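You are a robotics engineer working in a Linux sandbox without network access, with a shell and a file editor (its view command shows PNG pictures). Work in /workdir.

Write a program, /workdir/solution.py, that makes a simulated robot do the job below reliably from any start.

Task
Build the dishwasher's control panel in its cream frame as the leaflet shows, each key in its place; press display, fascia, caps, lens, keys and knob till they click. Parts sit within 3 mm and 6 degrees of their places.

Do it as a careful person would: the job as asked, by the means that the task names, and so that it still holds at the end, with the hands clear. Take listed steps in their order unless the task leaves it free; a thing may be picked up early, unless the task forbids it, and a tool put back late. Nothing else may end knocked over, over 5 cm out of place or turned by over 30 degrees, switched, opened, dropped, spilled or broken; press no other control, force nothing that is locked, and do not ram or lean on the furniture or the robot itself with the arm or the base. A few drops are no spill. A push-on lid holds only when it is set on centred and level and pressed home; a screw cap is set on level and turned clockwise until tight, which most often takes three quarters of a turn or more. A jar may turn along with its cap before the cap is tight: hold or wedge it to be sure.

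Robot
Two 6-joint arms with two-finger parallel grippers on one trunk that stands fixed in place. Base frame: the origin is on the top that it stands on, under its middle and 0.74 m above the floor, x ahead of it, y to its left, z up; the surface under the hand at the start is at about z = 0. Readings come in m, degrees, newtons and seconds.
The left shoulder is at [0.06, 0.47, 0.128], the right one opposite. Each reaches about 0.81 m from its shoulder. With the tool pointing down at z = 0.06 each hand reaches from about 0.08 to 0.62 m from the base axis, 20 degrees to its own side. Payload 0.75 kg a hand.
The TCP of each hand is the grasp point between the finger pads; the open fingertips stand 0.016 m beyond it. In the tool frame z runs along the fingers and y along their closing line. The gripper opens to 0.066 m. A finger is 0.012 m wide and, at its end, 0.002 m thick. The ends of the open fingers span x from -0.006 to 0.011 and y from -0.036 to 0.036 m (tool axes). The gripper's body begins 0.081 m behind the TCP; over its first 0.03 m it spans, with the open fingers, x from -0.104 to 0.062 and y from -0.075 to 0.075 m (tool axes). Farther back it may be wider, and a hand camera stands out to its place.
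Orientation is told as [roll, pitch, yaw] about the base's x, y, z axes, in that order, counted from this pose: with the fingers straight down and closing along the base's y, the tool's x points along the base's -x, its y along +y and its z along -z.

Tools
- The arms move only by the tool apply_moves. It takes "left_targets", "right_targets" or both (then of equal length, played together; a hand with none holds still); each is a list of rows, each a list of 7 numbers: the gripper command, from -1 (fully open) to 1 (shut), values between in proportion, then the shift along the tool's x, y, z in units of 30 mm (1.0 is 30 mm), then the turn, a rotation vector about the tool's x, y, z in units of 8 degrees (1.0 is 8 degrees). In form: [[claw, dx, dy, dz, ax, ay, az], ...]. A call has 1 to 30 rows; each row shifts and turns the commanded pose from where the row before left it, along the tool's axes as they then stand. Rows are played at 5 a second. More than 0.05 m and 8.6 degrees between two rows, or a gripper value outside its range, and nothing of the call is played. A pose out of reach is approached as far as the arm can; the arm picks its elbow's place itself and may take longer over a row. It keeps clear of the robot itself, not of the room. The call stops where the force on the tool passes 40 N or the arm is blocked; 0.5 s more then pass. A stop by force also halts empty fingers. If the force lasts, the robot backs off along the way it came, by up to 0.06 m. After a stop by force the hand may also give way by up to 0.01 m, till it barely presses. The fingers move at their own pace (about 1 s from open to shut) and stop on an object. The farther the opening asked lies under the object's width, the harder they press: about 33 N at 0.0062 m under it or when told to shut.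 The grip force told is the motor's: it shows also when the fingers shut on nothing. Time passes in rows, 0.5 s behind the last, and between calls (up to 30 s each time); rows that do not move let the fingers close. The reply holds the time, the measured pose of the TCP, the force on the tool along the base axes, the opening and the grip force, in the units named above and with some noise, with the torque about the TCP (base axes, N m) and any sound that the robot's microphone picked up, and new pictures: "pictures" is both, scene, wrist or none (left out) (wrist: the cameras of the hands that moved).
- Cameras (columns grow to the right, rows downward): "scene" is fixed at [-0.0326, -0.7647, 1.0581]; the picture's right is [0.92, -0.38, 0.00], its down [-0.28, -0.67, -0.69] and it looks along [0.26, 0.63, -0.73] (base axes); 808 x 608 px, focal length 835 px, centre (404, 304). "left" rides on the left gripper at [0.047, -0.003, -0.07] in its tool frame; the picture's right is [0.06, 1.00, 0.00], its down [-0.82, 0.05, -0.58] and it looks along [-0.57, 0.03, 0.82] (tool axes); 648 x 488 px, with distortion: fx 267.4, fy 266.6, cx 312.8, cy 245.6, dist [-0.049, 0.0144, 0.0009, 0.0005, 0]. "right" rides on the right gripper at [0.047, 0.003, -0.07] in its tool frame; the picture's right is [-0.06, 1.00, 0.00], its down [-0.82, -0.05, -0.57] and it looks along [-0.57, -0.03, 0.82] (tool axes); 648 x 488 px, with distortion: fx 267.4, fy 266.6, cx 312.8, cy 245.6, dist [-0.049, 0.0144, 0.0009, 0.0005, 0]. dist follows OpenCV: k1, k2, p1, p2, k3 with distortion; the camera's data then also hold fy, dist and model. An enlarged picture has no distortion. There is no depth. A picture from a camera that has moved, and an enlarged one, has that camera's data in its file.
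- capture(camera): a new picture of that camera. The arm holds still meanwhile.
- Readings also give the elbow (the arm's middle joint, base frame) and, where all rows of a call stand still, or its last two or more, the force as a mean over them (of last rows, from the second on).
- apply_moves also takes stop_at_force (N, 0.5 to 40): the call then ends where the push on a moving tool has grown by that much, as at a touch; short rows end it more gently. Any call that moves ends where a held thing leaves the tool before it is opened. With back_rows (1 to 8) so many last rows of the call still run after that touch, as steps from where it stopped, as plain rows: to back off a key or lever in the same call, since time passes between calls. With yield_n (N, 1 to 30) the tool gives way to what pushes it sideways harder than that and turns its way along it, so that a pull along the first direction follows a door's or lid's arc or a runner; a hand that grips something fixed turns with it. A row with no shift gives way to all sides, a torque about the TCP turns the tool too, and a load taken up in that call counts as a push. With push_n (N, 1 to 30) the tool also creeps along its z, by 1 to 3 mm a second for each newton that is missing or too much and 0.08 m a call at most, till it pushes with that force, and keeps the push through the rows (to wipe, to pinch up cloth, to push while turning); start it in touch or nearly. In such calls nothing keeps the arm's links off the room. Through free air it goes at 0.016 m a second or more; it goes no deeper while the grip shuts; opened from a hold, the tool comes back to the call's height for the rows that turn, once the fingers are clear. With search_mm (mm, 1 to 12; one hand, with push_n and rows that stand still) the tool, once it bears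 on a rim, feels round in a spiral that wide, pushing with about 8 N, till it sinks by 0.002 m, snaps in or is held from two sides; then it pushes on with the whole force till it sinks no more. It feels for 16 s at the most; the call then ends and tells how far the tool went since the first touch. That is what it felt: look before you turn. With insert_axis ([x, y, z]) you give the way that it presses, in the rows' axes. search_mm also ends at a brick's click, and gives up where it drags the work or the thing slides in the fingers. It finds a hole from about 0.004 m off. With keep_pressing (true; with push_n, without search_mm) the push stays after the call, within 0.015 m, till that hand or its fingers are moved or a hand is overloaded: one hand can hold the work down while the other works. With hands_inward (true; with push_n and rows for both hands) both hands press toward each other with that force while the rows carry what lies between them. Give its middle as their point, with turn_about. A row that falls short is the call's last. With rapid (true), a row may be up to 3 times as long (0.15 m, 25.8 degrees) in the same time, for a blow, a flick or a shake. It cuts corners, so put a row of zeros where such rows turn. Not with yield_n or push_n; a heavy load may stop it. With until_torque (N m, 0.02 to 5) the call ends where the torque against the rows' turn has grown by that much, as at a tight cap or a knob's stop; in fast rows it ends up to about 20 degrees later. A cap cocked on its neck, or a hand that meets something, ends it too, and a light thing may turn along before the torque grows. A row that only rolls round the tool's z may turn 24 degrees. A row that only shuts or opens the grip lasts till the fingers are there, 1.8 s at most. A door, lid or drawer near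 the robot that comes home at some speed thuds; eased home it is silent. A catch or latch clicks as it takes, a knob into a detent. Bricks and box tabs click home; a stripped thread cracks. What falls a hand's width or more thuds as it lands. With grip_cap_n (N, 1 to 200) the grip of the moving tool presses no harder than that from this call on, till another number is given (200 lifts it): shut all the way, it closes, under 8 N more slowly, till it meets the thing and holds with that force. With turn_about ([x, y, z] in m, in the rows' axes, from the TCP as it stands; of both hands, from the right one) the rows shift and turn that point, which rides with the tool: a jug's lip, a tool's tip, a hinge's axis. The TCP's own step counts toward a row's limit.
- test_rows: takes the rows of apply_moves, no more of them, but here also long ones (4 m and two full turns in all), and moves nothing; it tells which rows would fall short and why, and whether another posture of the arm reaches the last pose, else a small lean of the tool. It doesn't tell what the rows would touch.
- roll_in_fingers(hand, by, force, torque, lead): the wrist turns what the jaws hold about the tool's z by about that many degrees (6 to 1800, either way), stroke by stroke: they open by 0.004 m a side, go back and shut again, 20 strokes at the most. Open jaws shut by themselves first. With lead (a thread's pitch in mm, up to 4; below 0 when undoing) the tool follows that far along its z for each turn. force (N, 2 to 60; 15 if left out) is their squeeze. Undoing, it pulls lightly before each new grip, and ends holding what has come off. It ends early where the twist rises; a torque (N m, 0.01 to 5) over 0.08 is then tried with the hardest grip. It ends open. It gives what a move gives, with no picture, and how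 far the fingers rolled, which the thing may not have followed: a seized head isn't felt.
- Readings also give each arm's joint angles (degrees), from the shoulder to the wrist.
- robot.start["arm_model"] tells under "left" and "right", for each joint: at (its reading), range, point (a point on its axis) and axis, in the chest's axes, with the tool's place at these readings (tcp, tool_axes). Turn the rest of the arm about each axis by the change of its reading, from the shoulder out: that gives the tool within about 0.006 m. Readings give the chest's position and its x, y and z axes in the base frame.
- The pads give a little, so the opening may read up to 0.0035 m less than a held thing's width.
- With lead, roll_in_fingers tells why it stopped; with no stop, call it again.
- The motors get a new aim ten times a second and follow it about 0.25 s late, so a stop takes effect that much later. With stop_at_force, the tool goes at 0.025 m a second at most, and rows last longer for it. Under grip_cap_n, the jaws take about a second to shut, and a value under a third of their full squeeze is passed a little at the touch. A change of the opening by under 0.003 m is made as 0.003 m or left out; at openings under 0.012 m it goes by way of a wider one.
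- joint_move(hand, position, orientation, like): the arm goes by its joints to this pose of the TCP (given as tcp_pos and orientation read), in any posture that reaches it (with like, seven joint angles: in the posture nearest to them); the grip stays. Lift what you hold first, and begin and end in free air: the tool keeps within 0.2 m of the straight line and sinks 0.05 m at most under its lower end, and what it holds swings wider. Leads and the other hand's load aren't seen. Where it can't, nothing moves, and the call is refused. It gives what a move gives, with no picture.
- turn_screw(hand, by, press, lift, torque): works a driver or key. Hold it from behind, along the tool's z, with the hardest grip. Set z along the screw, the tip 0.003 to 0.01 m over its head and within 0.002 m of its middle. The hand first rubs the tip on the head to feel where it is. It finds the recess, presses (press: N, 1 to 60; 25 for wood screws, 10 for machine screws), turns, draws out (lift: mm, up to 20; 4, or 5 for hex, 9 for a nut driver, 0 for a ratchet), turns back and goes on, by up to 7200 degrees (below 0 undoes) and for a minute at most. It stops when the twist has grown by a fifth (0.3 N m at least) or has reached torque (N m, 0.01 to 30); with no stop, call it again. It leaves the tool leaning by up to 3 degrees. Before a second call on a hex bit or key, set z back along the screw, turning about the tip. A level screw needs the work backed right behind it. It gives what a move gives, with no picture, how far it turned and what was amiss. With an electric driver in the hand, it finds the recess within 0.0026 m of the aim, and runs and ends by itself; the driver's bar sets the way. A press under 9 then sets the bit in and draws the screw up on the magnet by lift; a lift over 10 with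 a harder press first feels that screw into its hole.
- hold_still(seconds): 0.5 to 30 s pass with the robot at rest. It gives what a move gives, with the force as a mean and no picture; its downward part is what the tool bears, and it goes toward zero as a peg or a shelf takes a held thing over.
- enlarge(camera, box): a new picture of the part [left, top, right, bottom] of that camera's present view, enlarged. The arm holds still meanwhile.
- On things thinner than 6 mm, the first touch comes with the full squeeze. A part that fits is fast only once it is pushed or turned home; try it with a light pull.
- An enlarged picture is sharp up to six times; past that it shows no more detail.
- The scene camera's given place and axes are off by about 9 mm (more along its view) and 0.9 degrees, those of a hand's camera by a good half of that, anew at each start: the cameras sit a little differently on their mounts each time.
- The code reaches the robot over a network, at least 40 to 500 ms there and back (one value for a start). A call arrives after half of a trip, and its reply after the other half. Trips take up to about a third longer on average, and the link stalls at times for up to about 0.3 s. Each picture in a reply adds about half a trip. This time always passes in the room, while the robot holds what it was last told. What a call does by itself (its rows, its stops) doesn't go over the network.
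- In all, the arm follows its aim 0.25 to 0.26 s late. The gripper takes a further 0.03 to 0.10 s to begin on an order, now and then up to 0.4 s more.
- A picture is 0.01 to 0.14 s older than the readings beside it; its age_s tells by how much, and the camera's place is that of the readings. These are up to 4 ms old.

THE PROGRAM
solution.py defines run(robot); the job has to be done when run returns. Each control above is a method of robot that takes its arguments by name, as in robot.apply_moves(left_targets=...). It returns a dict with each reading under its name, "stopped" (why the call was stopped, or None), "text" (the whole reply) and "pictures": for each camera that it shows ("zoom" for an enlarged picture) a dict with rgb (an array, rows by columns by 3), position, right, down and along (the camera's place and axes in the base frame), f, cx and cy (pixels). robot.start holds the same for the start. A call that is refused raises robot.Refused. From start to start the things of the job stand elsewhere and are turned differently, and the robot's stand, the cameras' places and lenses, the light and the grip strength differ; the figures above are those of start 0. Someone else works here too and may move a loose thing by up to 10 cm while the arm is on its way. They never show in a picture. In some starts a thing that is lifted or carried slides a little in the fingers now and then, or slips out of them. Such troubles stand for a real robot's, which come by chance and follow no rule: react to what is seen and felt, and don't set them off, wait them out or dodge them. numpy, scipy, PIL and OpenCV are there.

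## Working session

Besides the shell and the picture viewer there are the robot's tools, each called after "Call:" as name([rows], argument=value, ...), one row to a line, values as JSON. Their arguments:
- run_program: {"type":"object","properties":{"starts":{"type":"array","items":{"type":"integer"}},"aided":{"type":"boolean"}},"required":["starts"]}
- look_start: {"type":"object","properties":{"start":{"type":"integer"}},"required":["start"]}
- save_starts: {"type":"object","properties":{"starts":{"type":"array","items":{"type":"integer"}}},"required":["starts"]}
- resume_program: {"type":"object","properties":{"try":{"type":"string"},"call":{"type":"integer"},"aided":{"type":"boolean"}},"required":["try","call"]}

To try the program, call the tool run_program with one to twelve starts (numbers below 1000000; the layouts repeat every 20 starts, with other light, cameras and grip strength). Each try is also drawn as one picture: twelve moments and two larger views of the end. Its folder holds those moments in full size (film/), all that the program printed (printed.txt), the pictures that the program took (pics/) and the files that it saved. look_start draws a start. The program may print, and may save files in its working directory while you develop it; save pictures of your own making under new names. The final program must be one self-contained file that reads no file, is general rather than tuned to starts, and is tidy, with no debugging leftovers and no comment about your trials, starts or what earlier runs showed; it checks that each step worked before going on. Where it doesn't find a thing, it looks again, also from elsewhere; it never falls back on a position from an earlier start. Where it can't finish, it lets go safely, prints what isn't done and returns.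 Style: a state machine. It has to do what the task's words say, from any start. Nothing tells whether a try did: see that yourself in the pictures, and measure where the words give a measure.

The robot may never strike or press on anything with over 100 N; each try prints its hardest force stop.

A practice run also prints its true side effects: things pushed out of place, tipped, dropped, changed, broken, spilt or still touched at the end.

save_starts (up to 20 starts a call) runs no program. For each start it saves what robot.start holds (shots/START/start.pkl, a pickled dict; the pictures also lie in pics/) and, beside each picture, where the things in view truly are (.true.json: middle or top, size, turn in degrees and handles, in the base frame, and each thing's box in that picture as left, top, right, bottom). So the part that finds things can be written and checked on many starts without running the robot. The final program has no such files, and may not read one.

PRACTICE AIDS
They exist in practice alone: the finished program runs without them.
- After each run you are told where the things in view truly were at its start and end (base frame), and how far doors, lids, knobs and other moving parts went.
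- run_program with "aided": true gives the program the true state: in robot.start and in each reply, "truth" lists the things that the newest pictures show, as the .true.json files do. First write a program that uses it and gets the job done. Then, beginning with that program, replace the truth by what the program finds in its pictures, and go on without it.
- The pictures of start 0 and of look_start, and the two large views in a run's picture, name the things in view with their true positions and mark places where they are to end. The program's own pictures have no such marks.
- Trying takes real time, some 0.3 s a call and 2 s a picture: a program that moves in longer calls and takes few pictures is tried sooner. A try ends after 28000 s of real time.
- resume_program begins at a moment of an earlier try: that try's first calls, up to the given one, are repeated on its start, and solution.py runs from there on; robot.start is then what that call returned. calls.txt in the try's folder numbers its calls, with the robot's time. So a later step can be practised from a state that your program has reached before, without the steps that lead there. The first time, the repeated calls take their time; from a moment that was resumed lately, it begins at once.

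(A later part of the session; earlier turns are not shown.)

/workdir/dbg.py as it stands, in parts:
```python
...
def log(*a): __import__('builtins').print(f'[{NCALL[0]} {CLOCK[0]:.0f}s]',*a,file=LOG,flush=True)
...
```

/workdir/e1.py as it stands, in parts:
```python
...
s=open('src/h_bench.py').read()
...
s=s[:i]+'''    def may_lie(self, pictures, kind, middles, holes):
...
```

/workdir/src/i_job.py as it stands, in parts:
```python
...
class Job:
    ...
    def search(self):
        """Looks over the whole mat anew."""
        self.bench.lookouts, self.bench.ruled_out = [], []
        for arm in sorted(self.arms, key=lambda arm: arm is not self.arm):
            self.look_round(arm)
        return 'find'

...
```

```bash
cd /workdir && cat > t40.py <<'E'
# per kind: TRUE-EST bias before insertion, rubs needed, end heights
import glob,re,collections,sys
import numpy as np
np.set_printoptions(precision=2,suppress=True,linewidth=200)
D=collections.defaultdict(list); I=collections.defaultdict(list); FE=collections.defaultdict(list)
num=lambda s:np.array(s.split(),float)
for f in sorted(sum((glob.glob(f'runs/{a}_*/log.txt') for a in sys.argv[1:]),[])):
    st=None; ins=None
    for l in open(f):
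        m=re.match(r'\[\d+ \d+s\] ([A-Z_]+) (.*) (left|right)$',l)
        if m and m.group(1)!='PRINT':
            if ins is not None: I[st[1]].append((ins,m.group(1),f[5:17].replace('start',''))); ins=None
            st=m.group(1),m.group(2).split()[-1] if 'cap' not in l else m.group(2),m.group(3)
            if st[0]=='INSERT': ins=[]
        m=re.search(r'TRUE (\S+) (\S+) foot (\S+) top (\S+)',l)
        if m: T=np.array(m.groups(),float)
        m=re.search(r'EST \[(.*?)\]',l)
        if m and st[0]=='ALIGN': D[st[1],st[2]].append(np.r_[T[:3]-num(m.group(1))[:3]])
        m=re.search(r'play (\d+) +\[(.*?)\]',l)
        if m and ins is not None and int(m.group(1))>2: ins.append((int(m.group(1)),num(m.group(2))[:3]))
        m=re.search(r'FELT (\S+)',l)
        if m and st[0]=='FEEL': FE[st[1]].append(float(m.group(1)))
for k,v in sorted(D.items()): v=np.array(v); print(k,len(v),'bias',np.median(v,0)[:2],v.mean(0)[:2],'sd',v.std(0)[:2])
for k,v in I.items():
    rubs=collections.Counter(('fail' if e=='RECOVER' else sum(n==26 for n,_ in p)) for p,e,_ in v)
    ok=[p[-2][1][2] for p,e,_ in v if e=='CHECK' and len(p)>1]
    first=np.array([p[0][1] for p,e,_ in v if p])
    print(k,dict(rubs),'end height',np.percentile(ok,[0,10,50,90,100]),'first xy',first[:,:2].mean(0),first[:,:2].std(0))
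for k,v in FE.items(): print('felt',k,len(v),np.percentile(v,[0,10,50,90,100]))
E
python3 t40.py 024 027 028
```

```text
Traceback (most recent call last):
  File "/workdir/t40.py", line 13, in <module>
    st=m.group(1),m.group(2).split()[-1] if 'cap' not in l else m.group(2),m.group(3)
                  ~~~~~~~~~~~~~~~~~~^^^^
IndexError: list index out of range
```

```bash
cd /workdir && sed -i "s/m.group(2).split()\[-1\] if/(m.group(2).split() or [''])[-1] if/" t40.py && python3 t40.py 024 027 028
```

```text
('board', 'left') 55 bias [ 0.01 -0.17] [-0.   -0.13] sd [0.39 0.3 ]
('display', 'left') 56 bias [-0.26 -0.15] [-0.2  -0.18] sd [0.61 0.42]
('fascia', 'right') 59 bias [ 0.24 -0.12] [ 0.27 -0.17] sd [0.62 0.58]
('guide', 'left') 62 bias [ 0.03 -0.09] [ 0.05 -0.11] sd [0.53 0.45]
('key', 'left') 94 bias [-0.07  0.01] [-1.01  0.  ] sd [4.6 0.5]
('key', 'right') 190 bias [-0.09  0.23] [-4.5   0.26] sd [10.11  0.83]
('knob', 'right') 60 bias [0.9  0.12] [0.92 0.08] sd [0.74 0.55]
('left end cap', 'left') 56 bias [ 0.57 -0.04] [ 0.6  -0.04] sd [0.45 0.64]
('lens', 'left') 56 bias [-0.09 -0.04] [-0.1  -0.05] sd [0.44 0.5 ]
('lens', 'right') 2 bias [-0.4   0.03] [-0.4   0.03] sd [0.12 0.1 ]
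('right end cap', 'right') 59 bias [-0.71  0.06] [-0.62  0.1 ] sd [0.42 0.52]
('ring', 'left') 2 bias [0.75 0.1 ] [0.75 0.1 ] sd [0.06 0.22]
('ring', 'right') 61 bias [-0.04  0.12] [-0.05  0.14] sd [0.67 0.47]
board {0: 25, 1: 2} end height [-0.04  0.12  0.69  2.43  2.96] first xy [-0.06  0.01] [0.78 0.6 ]
guide {0: 23, 1: 5, 'fail': 2} end height [0.56 0.64 1.39 1.91 1.95] first xy [0.14 0.07] [1.   0.72]
display {0: 21, 2: 1, 1: 6} end height [1.05 1.29 1.54 1.9  2.56] first xy [-0.05  0.06] [0.65 0.67]
fascia {0: 24, 1: 4} end height [0.72 1.   1.64 3.02 3.5 ] first xy [0.02 0.17] [0.67 0.56]
left end cap {0: 15, 1: 9, 2: 4} end height [1.42 1.51 1.9  2.45 2.74] first xy [0.65 0.61] [1.14 0.65]
right end cap {1: 15, 0: 11, 'fail': 1, 2: 2} end height [1.28 1.41 1.81 2.37 2.84] first xy [-1.07  0.68] [1.25 0.58]
lens {0: 27, 1: 2} end height [0.9  1.94 2.91 3.84 4.6 ] first xy [0.35 0.1 ] [0.97 0.48]
key {0: 117, 1: 22, 'fail': 2, 2: 1} end height [0.53 1.27 1.77 2.88 4.06] first xy [-0.   0.2] [0.73 0.44]
ring {1: 15, 0: 10, 2: 4, 'fail': 1} end height [-0.59 -0.2   0.24  1.26  2.03] first xy [-0.08  0.21] [0.99 0.51]
knob {0: 24, 1: 2, 2: 2, 'fail': 2} end height [-0.36  0.41  1.25  2.21  3.43] first xy [-0.69  0.23] [0.78 0.69]
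felt board 56 [0.3 0.6 0.9 1.1 1.3]
felt guide 70 [-0.2   0.19  0.6   2.31  3.2 ]
felt ring 84 [-1.3 -0.9 -0.5  0.   0.9]
```

```bash
cd /workdir && ls && wc -l src/*.py && cat src/i_job.py
```

```text
_built.py
an2.py
ba0.py
ba1.py
bak
cal1.py
dbg.py
dev.py
e1.py
e2.py
e3.py
e4.py
e5.py
ex1.py
ex2.py
ex3.py
ex4.py
ex5.py
ex6.py
ex7.py
exlib.py
fin1.py
fin2.py
kin.py
kitposes.pkl
ld.py
lg.sh
log.txt
lv.py
m4.py
mk.py
mock.py
mockx.py
mont.py
o1.txt
o2.txt
or1.py
params.json
pics
plot.py
pm.py
reinit.py
runs
sh.py
shots
sm.py
solution.py
src
st.py
st2.py
st3.py
st4.py
start0
sub.py
t1.py
t10.py
t11.py
t12.py
t13.py
t14.py
t15.py
t16.py
t17.py
t18.py
t19.py
t2.py
t20.py
t21.py
t22.py
t23.py
t24.py
t25.py
t26.py
t27.py
t28.py
t29.py
t3.py
t30.py
t31.py
t32.py
t33.py
t34.py
t35.py
t36.py
t37.py
t38.py
t39.py
t4.py
t40.py
t5.py
t6.py
t7.py
t8.py
t9.py
t_guide.py
tab.py
v
vf.py
   97 src/a_head.py
  298 src/b_vision.py
  196 src/c_models.py
   44 src/d_chain.py
  271 src/e_arm.py
   78 src/f_calibration.py
  102 src/g_finding.py
  127 src/h_bench.py
  527 src/i_job.py
 1740 total


# ---------------------------------------------------------------- the job


@dataclass(frozen=True, eq=False)
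class Step:
    name: str
    kind: Kind
    seat: np.ndarray    # in the frame's axes


FACE = 16.5 + FASCIA_TOP    # the height of the panel's face
STEPS = [Step('circuit board', BOARD, shifted(0, 0, 8)),
         Step('light guide', GUIDE, shifted(-75, 13, 9.5)),
         Step('display', DISPLAY, shifted(18, 2, 9.5)),
         Step('fascia', FASCIA, shifted(0, 0, FACE - FASCIA_TOP)),
         Step('left end cap', CAP, shifted(-150, 0, 15)),
         Step('right end cap', CAP, shifted(150, 0, 15)),
         Step('lens', LENS, shifted(18, 2, 25)),
         Step('On/Off key', POWER_KEY, shifted(KEY_PLACES[0], KEY_ROW, 25)),
         Step('Half key', OPTION_KEY, shifted(KEY_PLACES[1], KEY_ROW, 25)),
         Step('Dry key', OPTION_KEY, shifted(KEY_PLACES[2], KEY_ROW, 25)),
         Step('Delay key', OPTION_KEY, shifted(KEY_PLACES[3], KEY_ROW, 25)),
         Step('Start key', START_KEY, shifted(KEY_PLACES[4], KEY_ROW, 25)),
         Step('dial ring', RING, shifted(SHAFT, 0, FACE)),
         Step('knob', KNOB, shifted(SHAFT, 0, 39))]
PATIENCE = 8    # how often one step may go wrong
LANE = 64       # parts pass along the frame this far from its middle
HOLD_DOUBT = np.diag(np.square([0.8, 0.3, 0.6, 0.6, 0.5, 0.5]))
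SLIDE_DOUBT = np.diag(np.square([6, 0.6, 3, 1, 4, 0.7]))


@dataclass(frozen=True, eq=False)
class Grip:
    """A way to hold a part, in the part's axes."""
    spot: tuple         # the middle between the fingertips
    width: float        # of the part there
    room: float         # beside each finger before they shut
    turn: np.ndarray    # of the hand

    @property
    def pose(self):
        return shifted(*self.spot) @ shifted(z=5 * abs(self.turn[2, 0])) @ self.turn

    def fingers(self):
        """Points in the space that the fingers need."""
        points = [(x, side * (self.width / 2 + y), -z) for x in (-5, 5) for side in (-1, 1) for z in (0, 5, 10, 20)
                  for y in np.linspace(1, self.room + 1.2 + 0.47 * z, 6)]
        return carry(self.pose, points)


def holds_for(kind):
    """Where to hold a part, its width there and the room for the fingers; the best first."""
    length, width, _ = kind.face
    aside = min(length / 5, 12) if kind.period else 0
    holds = [((0, 0, kind.tips), width, 8), ((0, 0, kind.tips), width, 4)]
    if kind is BOARD:
        return holds + [((6, 2, 2.3), 27.1, 5)]     # by the display's socket
    return holds + [((x, 0, kind.tips + rise), width, room)
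                    for rise, room in ((0, 3), (2.5, 4), (2.5, 2)) for x in (aside, -aside, 0)]


class Job:
    """The state machine: each state is a method that returns the name of the next."""

    def __init__(self, robot):
        self.start = robot.start
        self.arms = [Arm(robot, 'left'), Arm(robot, 'right')]
        self.arm = self.arms[0]     # the one at work; the other is parked
        self.bench = None
        self.todo = list(STEPS)
        self.troubles = 0           # in the present step
        self.fumbles = 0            # grips that have failed in it
        self.lying = None           # the part's pose, where it was last known to be
        self.astray = False         # whether it may lie other than flat on the mat
        self.eye = None             # from where it was seen there
        self.grip = None
        self.relay = False          # whether it must be set down on its way
        self.held = None            # its pose in the fingers
        self.held_doubt = None
        self.left = False           # whether it was left at its seat and may still be there
        self.pressed = False        # whether it has been pressed there

    def run(self):
        state = 'survey'
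        while state != 'end':
            try:
                state = getattr(self, state)()
            except Trouble as trouble:
                print(f'{self.todo[0].name if self.todo else "parking"}: {trouble}')
                self.troubles += 1
                if state in ('give_up', 'park'):
                    state = 'park' if self.troubles < PATIENCE + 4 else 'end'
                elif self.troubles > PATIENCE:
                    state = 'give_up'
                else:
                    state = 'survey' if state == 'survey' else trouble.remedy
        print('Not done: ' + ', '.join(step.name for step in self.todo) if self.todo else 'The panel is built.')

    @property
    def kind(self):
        return self.todo[0].kind

    @property
    def seat(self):
        return self.bench.frame @ self.todo[0].seat

    def use(self, arm):
        if arm is not self.arm:
            self.arm.park()
            self.arm = arm
            if self.bench:
                self.bench.doubt = FRAME_DOUBT
        return arm

    # ---- the survey

    def survey(self):
        """Finds the frame, calibrates both arms on it and looks over the mat."""
        self.bench = Bench(self.find_frame())
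        for arm in sorted(self.arms, key=lambda arm: arm is self.arm):
            arm.park()
        pins = sum(self.calibrate(arm) for arm in self.arms[::-1])
        self.bench.frame = self.bench.site @ turned('z', 0 if pins >= 0 else 180)
        self.troubles = 0
        return 'find'

    def first_looks(self):
        if not self.troubles:
            yield from (arm.placed(self.start['pictures'][arm.side]) for arm in self.arms)
        for arm in self.arms:
            arm.park()
        for x, y in (280, 100), (280, -100), (400, 100), (400, -100), (200, 250), (200, -250):
            yield self.use(self.arms[y < 0]).look_from(hand(x, y, 220 - 10 * self.troubles, 0))

    def find_frame(self):
        for picture in self.first_looks():
            for _, guess in sightings(picture, FRAME)[:2]:
                fit = fit_frame(picture, guess)
                if fit and fit.count > 400:
                    return planar(*fit.pose[:2, 3], MAT_HEIGHT, wrap(yaw_of(fit.pose) + 90, 180) - 90)
        raise Trouble('the frame is nowhere to be seen')

    def calibrate(self, arm):
        site, side = self.bench.site, self.bench.side_of(arm)
        calibration, inward = Calibration(self.use(arm), site), 90 + 90 * side
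        overviews = [(60, 20, 140, 90, -8), (20, 40, 170, 90, -8), (100, 50, 150, 90, -12)]
        details = [(150, 10, 60, 90, -10), (90, 0, 90, inward, 0), (10, 0, 70, inward, 10),
                   (60, 0, 100, 90 - 80 * side, -10), (30, 20, 55, 90, 0), (110, 20, 120, 90, 0),
                   (80, 0, 70, inward, 5)]
        for views, enough in (overviews, 1), (details, 6):
            for along, *view in views:
                if len(calibration.views) < enough:
                    calibration.add(arm.look_from(site @ hand(side * along, *view)))
        if len(calibration.views) < 4 or calibration.tips is None:
            raise Trouble(f'the {arm.side} camera cannot make out the frame and the fingers')
        self.look_round(arm)
        return calibration.pins

    def look_round(self, arm):
        bench, heading = self.bench, 90 + 20 * ((self.troubles + 1) % 3 - 1)
        for along, across in (60, 20), (60, 150), (280, 150), (280, 20):
            view = bench.site @ hand(bench.side_of(arm) * along, across, 180, heading)
            bench.lookouts.append(self.use(arm).look_from(view))

    # ---- finding the part

    def find(self):
        place = self.bench.spot(self.kind, self.seat)
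        if place is None:
            remedy = 'search' if self.lying is None or self.troubles % 2 else 'look_near'
            raise Trouble('the part is not in sight', remedy)
        self.lying, self.astray = self.facing_like_seat(place), False
        return 'approach'

    def search(self):
        """Looks over the whole mat anew."""
        self.bench.lookouts, self.bench.ruled_out = [], []
        for arm in sorted(self.arms, key=lambda arm: arm is not self.arm):
            self.look_round(arm)
        return 'find'

    def look_near(self):
        """Looks from two sides at the place where the part was last known to be."""
        bench, kind = self.bench, self.kind
        nearest = min(self.arms, key=lambda arm: np.linalg.norm(arm.shoulder - self.lying[:3, 3]))
        arm = self.use(self.arm if self.left else nearest)
        around = at_height(levelled(self.lying), MAT_HEIGHT)
        pictures = []
        for heading in 90 + 90 * bench.side_of(arm), 90 - 15 * bench.side_of(arm) * (self.troubles % 3):
            above = planar(*around[:3, 3], yaw_of(bench.site) + heading) @ hand(-20, 0, 150, 0)
            bench.lookouts.append(arm.look_from(above))
            pictures.append(arm.enlarge(kind.corners(shifted(z=15) @ around, 55)))
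        bench.see_frame(bench.lookouts[-1], [(kind.shape, self.seat)] * self.left)
        holes = [bench.frame @ step.seat for step in self.todo if step.kind.face == kind.face]
        pose = bench.hunt(pictures, kind, around, holes)
        if self.left and (pose is None or (self.sits(pose, 4) and not self.pressed)):
            return 'press' if kind.press else 'feel'
        if pose is None:
            return 'find'
        self.lying, self.astray = pose, True
        self.left &= apart(pose, self.seat) < 25
        return 'approach'

    def facing_like_seat(self, pose):
        turn = wrap(yaw_of(pose) - yaw_of(self.seat), 180) if self.kind.period else 0
        return planar(*pose[:3, 3], yaw_of(self.seat) + turn)

    # ---- picking it up

    def stances(self, *places):
        """Arms, with turns of the hand in the part's axes, that can hold it at all places; the most natural first."""
        spare = (180,) if self.kind.period else (180, 45, -45, 90, -90)
        for swing, lean in itertools.product((0,) + spare, (0, 10, 20, -15)):
            for arm in sorted(self.arms, key=lambda arm: np.linalg.norm(arm.shoulder - places[0][:3, 3])):
                inward = 180 * (carry(inverse(self.bench.frame), arm.shoulder)[0] > 0)
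                turn = hand(0, 0, 0, inward + swing, lean)
                if all(arm.reaches(shifted(z=lift) @ place @ turn) for place in places for lift in (5, 55)):
                    yield arm, turn

    def choose_grip(self):
        """Picks an arm and a grip, if possible for the whole way; after a fumble, another grip."""
        holds = holds_for(self.kind)
        holds = holds[self.fumbles % len(holds):] + holds
        ways = (False, self.seat), (True, self.middle_place())
        for slack, (self.relay, goal) in itertools.product((0, 2, 5), ways):
            for (arm, turn), hold in itertools.product(self.stances(self.lying, goal), holds):
                self.grip = Grip(*hold, turn)
                if self.bench.has_room(carry(shifted(z=slack) @ self.lying, self.grip.fingers())).all():
                    return arm
        raise Trouble('the fingers cannot get at the part', 'look_near')

    def in_lane(self, along):
        return rigid(self.seat[:3, :3], carry(self.bench.site, (along, LANE, 0)))

    def middle_place(self):
        middle = np.mean([arm.shoulder for arm in self.arms], axis=0)
        return self.in_lane(carry(inverse(self.bench.site), middle)[0])

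    def over_part(self, height):
        """The pose for the grip, raised till the fingertips are that far over the part."""
        return self.lying @ shifted(z=self.kind.face[2] - self.kind.tips + height) @ self.grip.pose

    def approach(self):
        """Goes over the part and sees exactly how it lies."""
        arm, kind, bench = self.use(self.choose_grip()), self.kind, self.bench
        arm.travel(self.over_part(24), self.grip.width + 2 * self.grip.room)
        picture = arm.enlarge(kind.corners(self.lying, 15))
        step = 170 / kind.face[0]
        yaws = ticks(90 if kind.face[0] < 30 and not self.astray else 14, step) if kind.period else [0]
        yaws = np.r_[yaws, yaws + 180] if kind.period == 360 else yaws
        groups = [self.lying @ turned('z', yaw) @ grid_of((max(9, min(kind.face[0] / 5, 18)), 9), 0.8) for yaw in yaws]
        doubt = (2, 2, 2, 3, 3, 3) if self.astray else (3, 3, 1.5, 0.4, 0.4, 3)
        fit = best_fit(picture, kind.shape, groups, doubt, [(bench.built, bench.frame)] * self.astray)
        inside, around = colour_shares(picture, kind, fit.pose)
        if fit.share < 0.68 or inside < 0.3 or (around > 0.4 and not self.astray):
            bench.ruled_out.append(self.lying)
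            raise Trouble('the part is not where it was seen', 'look_near')
        askew = abs(wrap(yaw_of(inverse(self.lying) @ fit.pose))) > 25
        self.lying = fit.pose if self.astray else levelled(fit.pose)
        self.eye = picture.pose[:3, 3]
        return 'approach' if askew else 'grasp'

    def grasp(self):
        arm, kind, grip = self.arm, self.kind, self.grip
        self.fumbles += 1
        arm.settle(self.over_part(6), min(grip.room / 3, 2), 1.0, 3.0)
        if kind.face[0] < 100 and not self.astray:
            self.feel_mat()
        goal = self.lying @ grip.pose
        arm.move(goal, pace=8)
        arm.settle(goal, across=1.8, turn=1.0, height=0.8, tries=4)
        if (arm.pose - goal)[2, 3] > 3.5:
            raise Trouble('something is in the way of the fingers')
        arm.grip(0)
        if not self.holds():
            raise Trouble('the fingers did not get hold of it')
        self.fumbles, self.left = self.fumbles - 1, False
        twist = twist_of(grip.pose @ inverse(arm.pose) @ self.lying)
        self.held = inverse(grip.pose) @ pose_of(twist * (1, 0, 1, 1, 1, 0))
        self.bench.forget(kind, self.lying)
        return 'set_down' if self.relay else 'bring'

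    def feel_mat(self):
        """Touches the mat on both sides of the part, which tells its height better than the camera does."""
        arm, touch = self.arm, self.lying @ shifted(z=-self.grip.spot[2]) @ self.grip.pose
        arm.move(shifted(z=-3.5) @ touch, pace=6, touching=True)
        if (arm.pose - touch)[2, 3] > 1 and arm.force[2] < 5:
            arm.push(shifted(z=-3.5) @ touch, [5, 7, 7])
        rise = (arm.pose - touch)[2, 3]
        if rise > 4.5:
            raise Trouble('something is in the way of the fingers')
        ray = self.eye - carry(self.lying, (0, 0, self.kind.face[2]))
        self.lying = shifted(*ray * min(rise, 3) / ray[2]) @ self.lying

    def holds(self):
        return -4.5 < self.arm.opening - self.grip.width < 2.5

    def check_hold(self):
        if not self.holds():
            raise Trouble('it slipped out of the fingers')

    # ---- carrying it

    def carry_to(self, place):
        start = levelled(self.arm.pose @ self.held)
        height = max(self.bench.top_along(self.kind, start, place) + 16 - min(self.grip.spot[2], 0), start[2, 3])
        self.arm.move(*[at_height(pose, height) @ inverse(self.held) for pose in (start, place)], pace=25)
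        self.check_hold()

    def let_go(self):
        arm = self.arm
        self.lying = arm.pose @ self.held
        arm.grip(self.grip.width + 5)
        self.held = None
        arm.move(shifted(z=self.kind.face[2] - self.kind.tips + 12) @ arm.pose, pace=12)

    def set_down(self):
        """Puts the part on a free place of the mat, from where a hand can take it to its seat."""
        arm, pose = self.arm, inverse(self.held)
        places = (place for place in self.bench.free_places(self.kind, self.middle_place())
                  if arm.reaches(place @ pose, 30) and any(self.stances(place, self.seat)))
        place = next(places, None)
        if place is None:
            place = at_height(levelled(self.lying), MAT_HEIGHT)
        self.carry_to(place)
        arm.move(shifted(z=-2.5) @ place @ pose, pace=8, touching=True)
        self.let_go()
        self.lying, self.astray = at_height(levelled(self.lying), MAT_HEIGHT), False
        return 'approach'

    def bring(self):
        """Carries the part alongside the frame, looks at both, and only then takes it over its seat."""
        along, side = carry(inverse(self.bench.site), self.seat[:3, 3])[0], self.bench.side_of(self.arm)
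        halts = [self.in_lane(along + side * back) for back in range(0, 120, 10)]
        self.carry_to(next((halt for halt in halts if self.arm.reaches(shifted(z=50) @ halt @ inverse(self.held))),
                           halts[-1]))
        self.held_doubt = HOLD_DOUBT * (6 if self.troubles else 1)
        if not self.measure(over_mat=True):
            raise Trouble('the frame cannot be made out')
        self.carry_to(self.seat)
        return 'align'

    def pictures_of(self, pose):
        """A wide picture, and one that is enlarged as far as the part allows."""
        wide = self.arm.capture()
        return wide, wide if self.kind.face[0] > 90 else self.arm.enlarge(self.kind.corners(pose, 12))

    def slid_fit(self, picture, guess):
        """The best fit of a part that may have slid between the fingers."""
        shape, pitches = self.kind.shape, ticks(15, min(3, 150 / self.kind.face[0]))
        groups = [guess @ turned('y', pitch) @ grid_of((15, 0, 6), 0.6) for pitch in pitches]
        fits = [Fit([picture], shape, guess, SLIDE_DOUBT, picture.reaches(2), start=start)
                for start in likely_poses([picture], shape, groups)[:11]]
        return max(fits, key=lambda fit: fit.merit - 0.02 * fit.strain)

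    def measure(self, over_mat=False):
        """Sees anew how the part sits in the fingers, and the frame; tells whether that was seen too."""
        arm, kind = self.arm, self.kind
        guess = arm.pose @ self.held
        wide, close = self.pictures_of(guess)
        part = Fit([close], kind.shape, guess, self.held_doubt, close.reaches(1.5))
        if part.merit < 0.85 or part.strain > 4 or over_mat:
            slid = self.slid_fit(close, guess)
            if slid.merit > part.merit + (0.08 if part.strain < 4 else -0.05):
                moved = np.linalg.norm(kind.corners(slid.pose) - kind.corners(guess), axis=1).max() > 1.5
                if moved and not over_mat and self.troubles < 3:   # the panel's edges are easily taken for the part's
                    raise Trouble('it may have slid in the fingers', 'bring')
                part = slid if over_mat or part.share < 0.6 else part
        if part.share < 0.6:
            raise Trouble('the part cannot be made out in the fingers')
        self.held = inverse(arm.pose) @ part.pose
        self.held_doubt = part.covariance + np.diag(np.square([0.3, 0.1, 0.2, 0.2, 0.2, 0.2]))
        return self.bench.see_frame(wide, [(kind.shape, part.pose)])

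    # ---- fitting it

    def over_seat(self, height):
        """The hand's pose for the part over its seat, a little toward the shoulder: it strays outward as it sinks."""
        inward = 0.3 * unit((self.arm.shoulder - self.seat[:3, 3])[:2])
        return shifted(*inward) @ self.seat @ shifted(z=height) @ inverse(self.held)

    def height(self):
        """How far the held part is over its seat."""
        return (inverse(self.seat) @ self.arm.pose @ self.held)[2, 3]

    def align(self):
        arm, kind = self.arm, self.kind
        clear = kind.entry + kind.brim
        self.measure()
        arm.move(self.over_seat(clear + 4), pace=10)
        self.measure()
        arm.settle(self.over_seat(clear + 2.5), 0.6, math.degrees(0.8 / kind.face[0]) + 0.03, 1.2, tries=8)
        self.check_hold()
        if self.height() > clear + 7:
            raise Trouble('it stands on something')
        return 'insert'

    def insert(self):
        """Lowers the part; where it stands on a rim, rubs it round till it sinks."""
        arm, kind = self.arm, self.kind
        lowest = max(kind.entry - kind.tips, 1.3) if kind.press else 0
        for radius in 0, 2.5, 4.5:
            if radius:
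                arm.rub(self.over_seat(self.height() - 1), radius, 5)
            if not arm.clicked:
                arm.move(self.over_seat(0), pace=3, touching=True)
            self.check_hold()
            if arm.clicked or self.height() < (kind.entry + lowest) / 2:
                self.let_go()
                return 'check'
        raise Trouble('it did not go in')

    def check(self):
        """Looks whether the part sits in its place."""
        arm, kind, bench = self.arm, self.kind, self.bench
        if arm.clicked:
            return 'advance'
        self.left, self.pressed = True, False
        arm.claw = -1.0
        arm.move(self.seat @ shifted(z=kind.face[2] + 30) @ self.grip.turn)
        wide, close = self.pictures_of(self.seat)
        seen = bench.see_frame(wide, [(kind.shape, self.seat)])
        fit = Fit([close], kind.shape, self.seat, (0.8, 0.8, 3, 1, 1.5, 0.7), close.reaches(3),
                  [(bench.built, bench.frame)])
        inside, _ = colour_shares(close, kind, fit.pose, seated=True)
        if fit.share < 0.6 or inside < 0.3 or not self.sits(fit.pose, 2.5 if seen else 4):
            raise Trouble('it does not seem to sit in its place', 'look_near')
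        return 'press' if kind.press else 'feel'

    def sits(self, pose, leeway):
        """Whether a pose, as a camera sees it, may be the seat."""
        miss = inverse(self.seat) @ pose
        turn = wrap(yaw_of(miss), self.kind.period) if self.kind.period else 0
        straight = max(tilt_of(miss), abs(turn)) < max(4.5, 250 / max(self.kind.face))
        return straight and np.hypot(*miss[:2, 3]) < leeway and -3.5 < miss[2, 3] < 5.5

    def touch(self, along, across):
        """Sets the shut fingers on the part; gives their pose if it were home, and how much higher they are."""
        arm, turn = self.arm, self.grip.turn
        lower_edge = 5 * np.sign(round(turn[2, 0], 2))
        spot = self.seat @ shifted(along, across, self.kind.face[2]) @ turn @ shifted(x=lower_edge)
        self.pressed = True
        arm.claw = 1.0
        arm.move(shifted(z=14) @ spot)
        arm.settle(shifted(z=8) @ spot, across=1.5, turn=2, height=3)
        arm.move(spot, pace=5, touching=True)
        for force in 8, 12, 16, 20:
            arm.push(spot, [force - 2, force, force])
            height = (arm.pose - spot)[2, 3]
            if arm.force[2] > 5.5 or -0.5 < height < 1.2:
                break
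        if not -2.5 < height < 6:
            self.left = False
            raise Trouble('the fingers do not feel it in its place', 'look_near')
        return spot, height

    def feel(self):
        """Feels whether a part that does not click is down; where it is not, rubs on it."""
        arm = self.arm
        for radius in 2.5, 4.5, 0:
            down = True
            for place in self.kind.spots:
                spot, height = self.touch(*place)
                down &= height < 2.1
                if height >= 2.1 and radius:
                    arm.rub(shifted(z=height) @ spot, radius, 6)
                arm.move(shifted(z=18) @ spot, pace=12)
            if down:
                return 'advance'
        raise Trouble('it is not down in its place', 'look_near')

    def press(self):
        """Presses on the part, harder and harder, till it clicks."""
        arm, kind = self.arm, self.kind
        spot, height = self.touch(*kind.spots[0])
        if height > 3:      # it stands on the rim of its hole
            arm.rub(shifted(z=height) @ spot, 3.5, 6)
        for force in np.arange(kind.press, 54, 6):
            if arm.clicked or arm.push(spot, force - np.array([6, 4, 2, 0, 0])):
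                break
        arm.move(spot, shifted(z=20) @ spot, pace=20)
        if not arm.clicked:
            raise Trouble('it did not click', 'look_near')
        return 'advance'

    def advance(self):
        step = self.todo.pop(0)
        self.bench.built.include(step.kind.shape, step.seat)
        self.bench.ruled_out = []
        self.troubles = self.fumbles = 0
        self.lying, self.left, self.arm.clicked = None, False, False
        return 'find' if self.todo else 'park'

    # ---- when things go wrong

    def recover(self):
        arm = self.arm
        if self.held is not None and arm.clicked:
            self.let_go()
        if arm.clicked:
            return 'advance'
        if self.held is not None and self.holds():
            return 'set_down' if self.relay or self.troubles % 2 == 0 else 'bring'
        dropped, self.held = self.held, None
        arm.release()
        if dropped is not None:
            self.lying = arm.pose @ dropped
            if apart(self.lying, self.seat) < 25:
                arm.travel(at_height(self.seat @ self.grip.turn, TRAVEL))
                return 'check'
        return 'find' if self.lying is None else 'look_near'

    def give_up(self):
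        if self.held is not None and self.holds():
            self.set_down()
        return 'park'

    def park(self):
        self.arm.release()
        self.arm.park()
        return 'end'


def run(robot):
    Job(robot).run()
```

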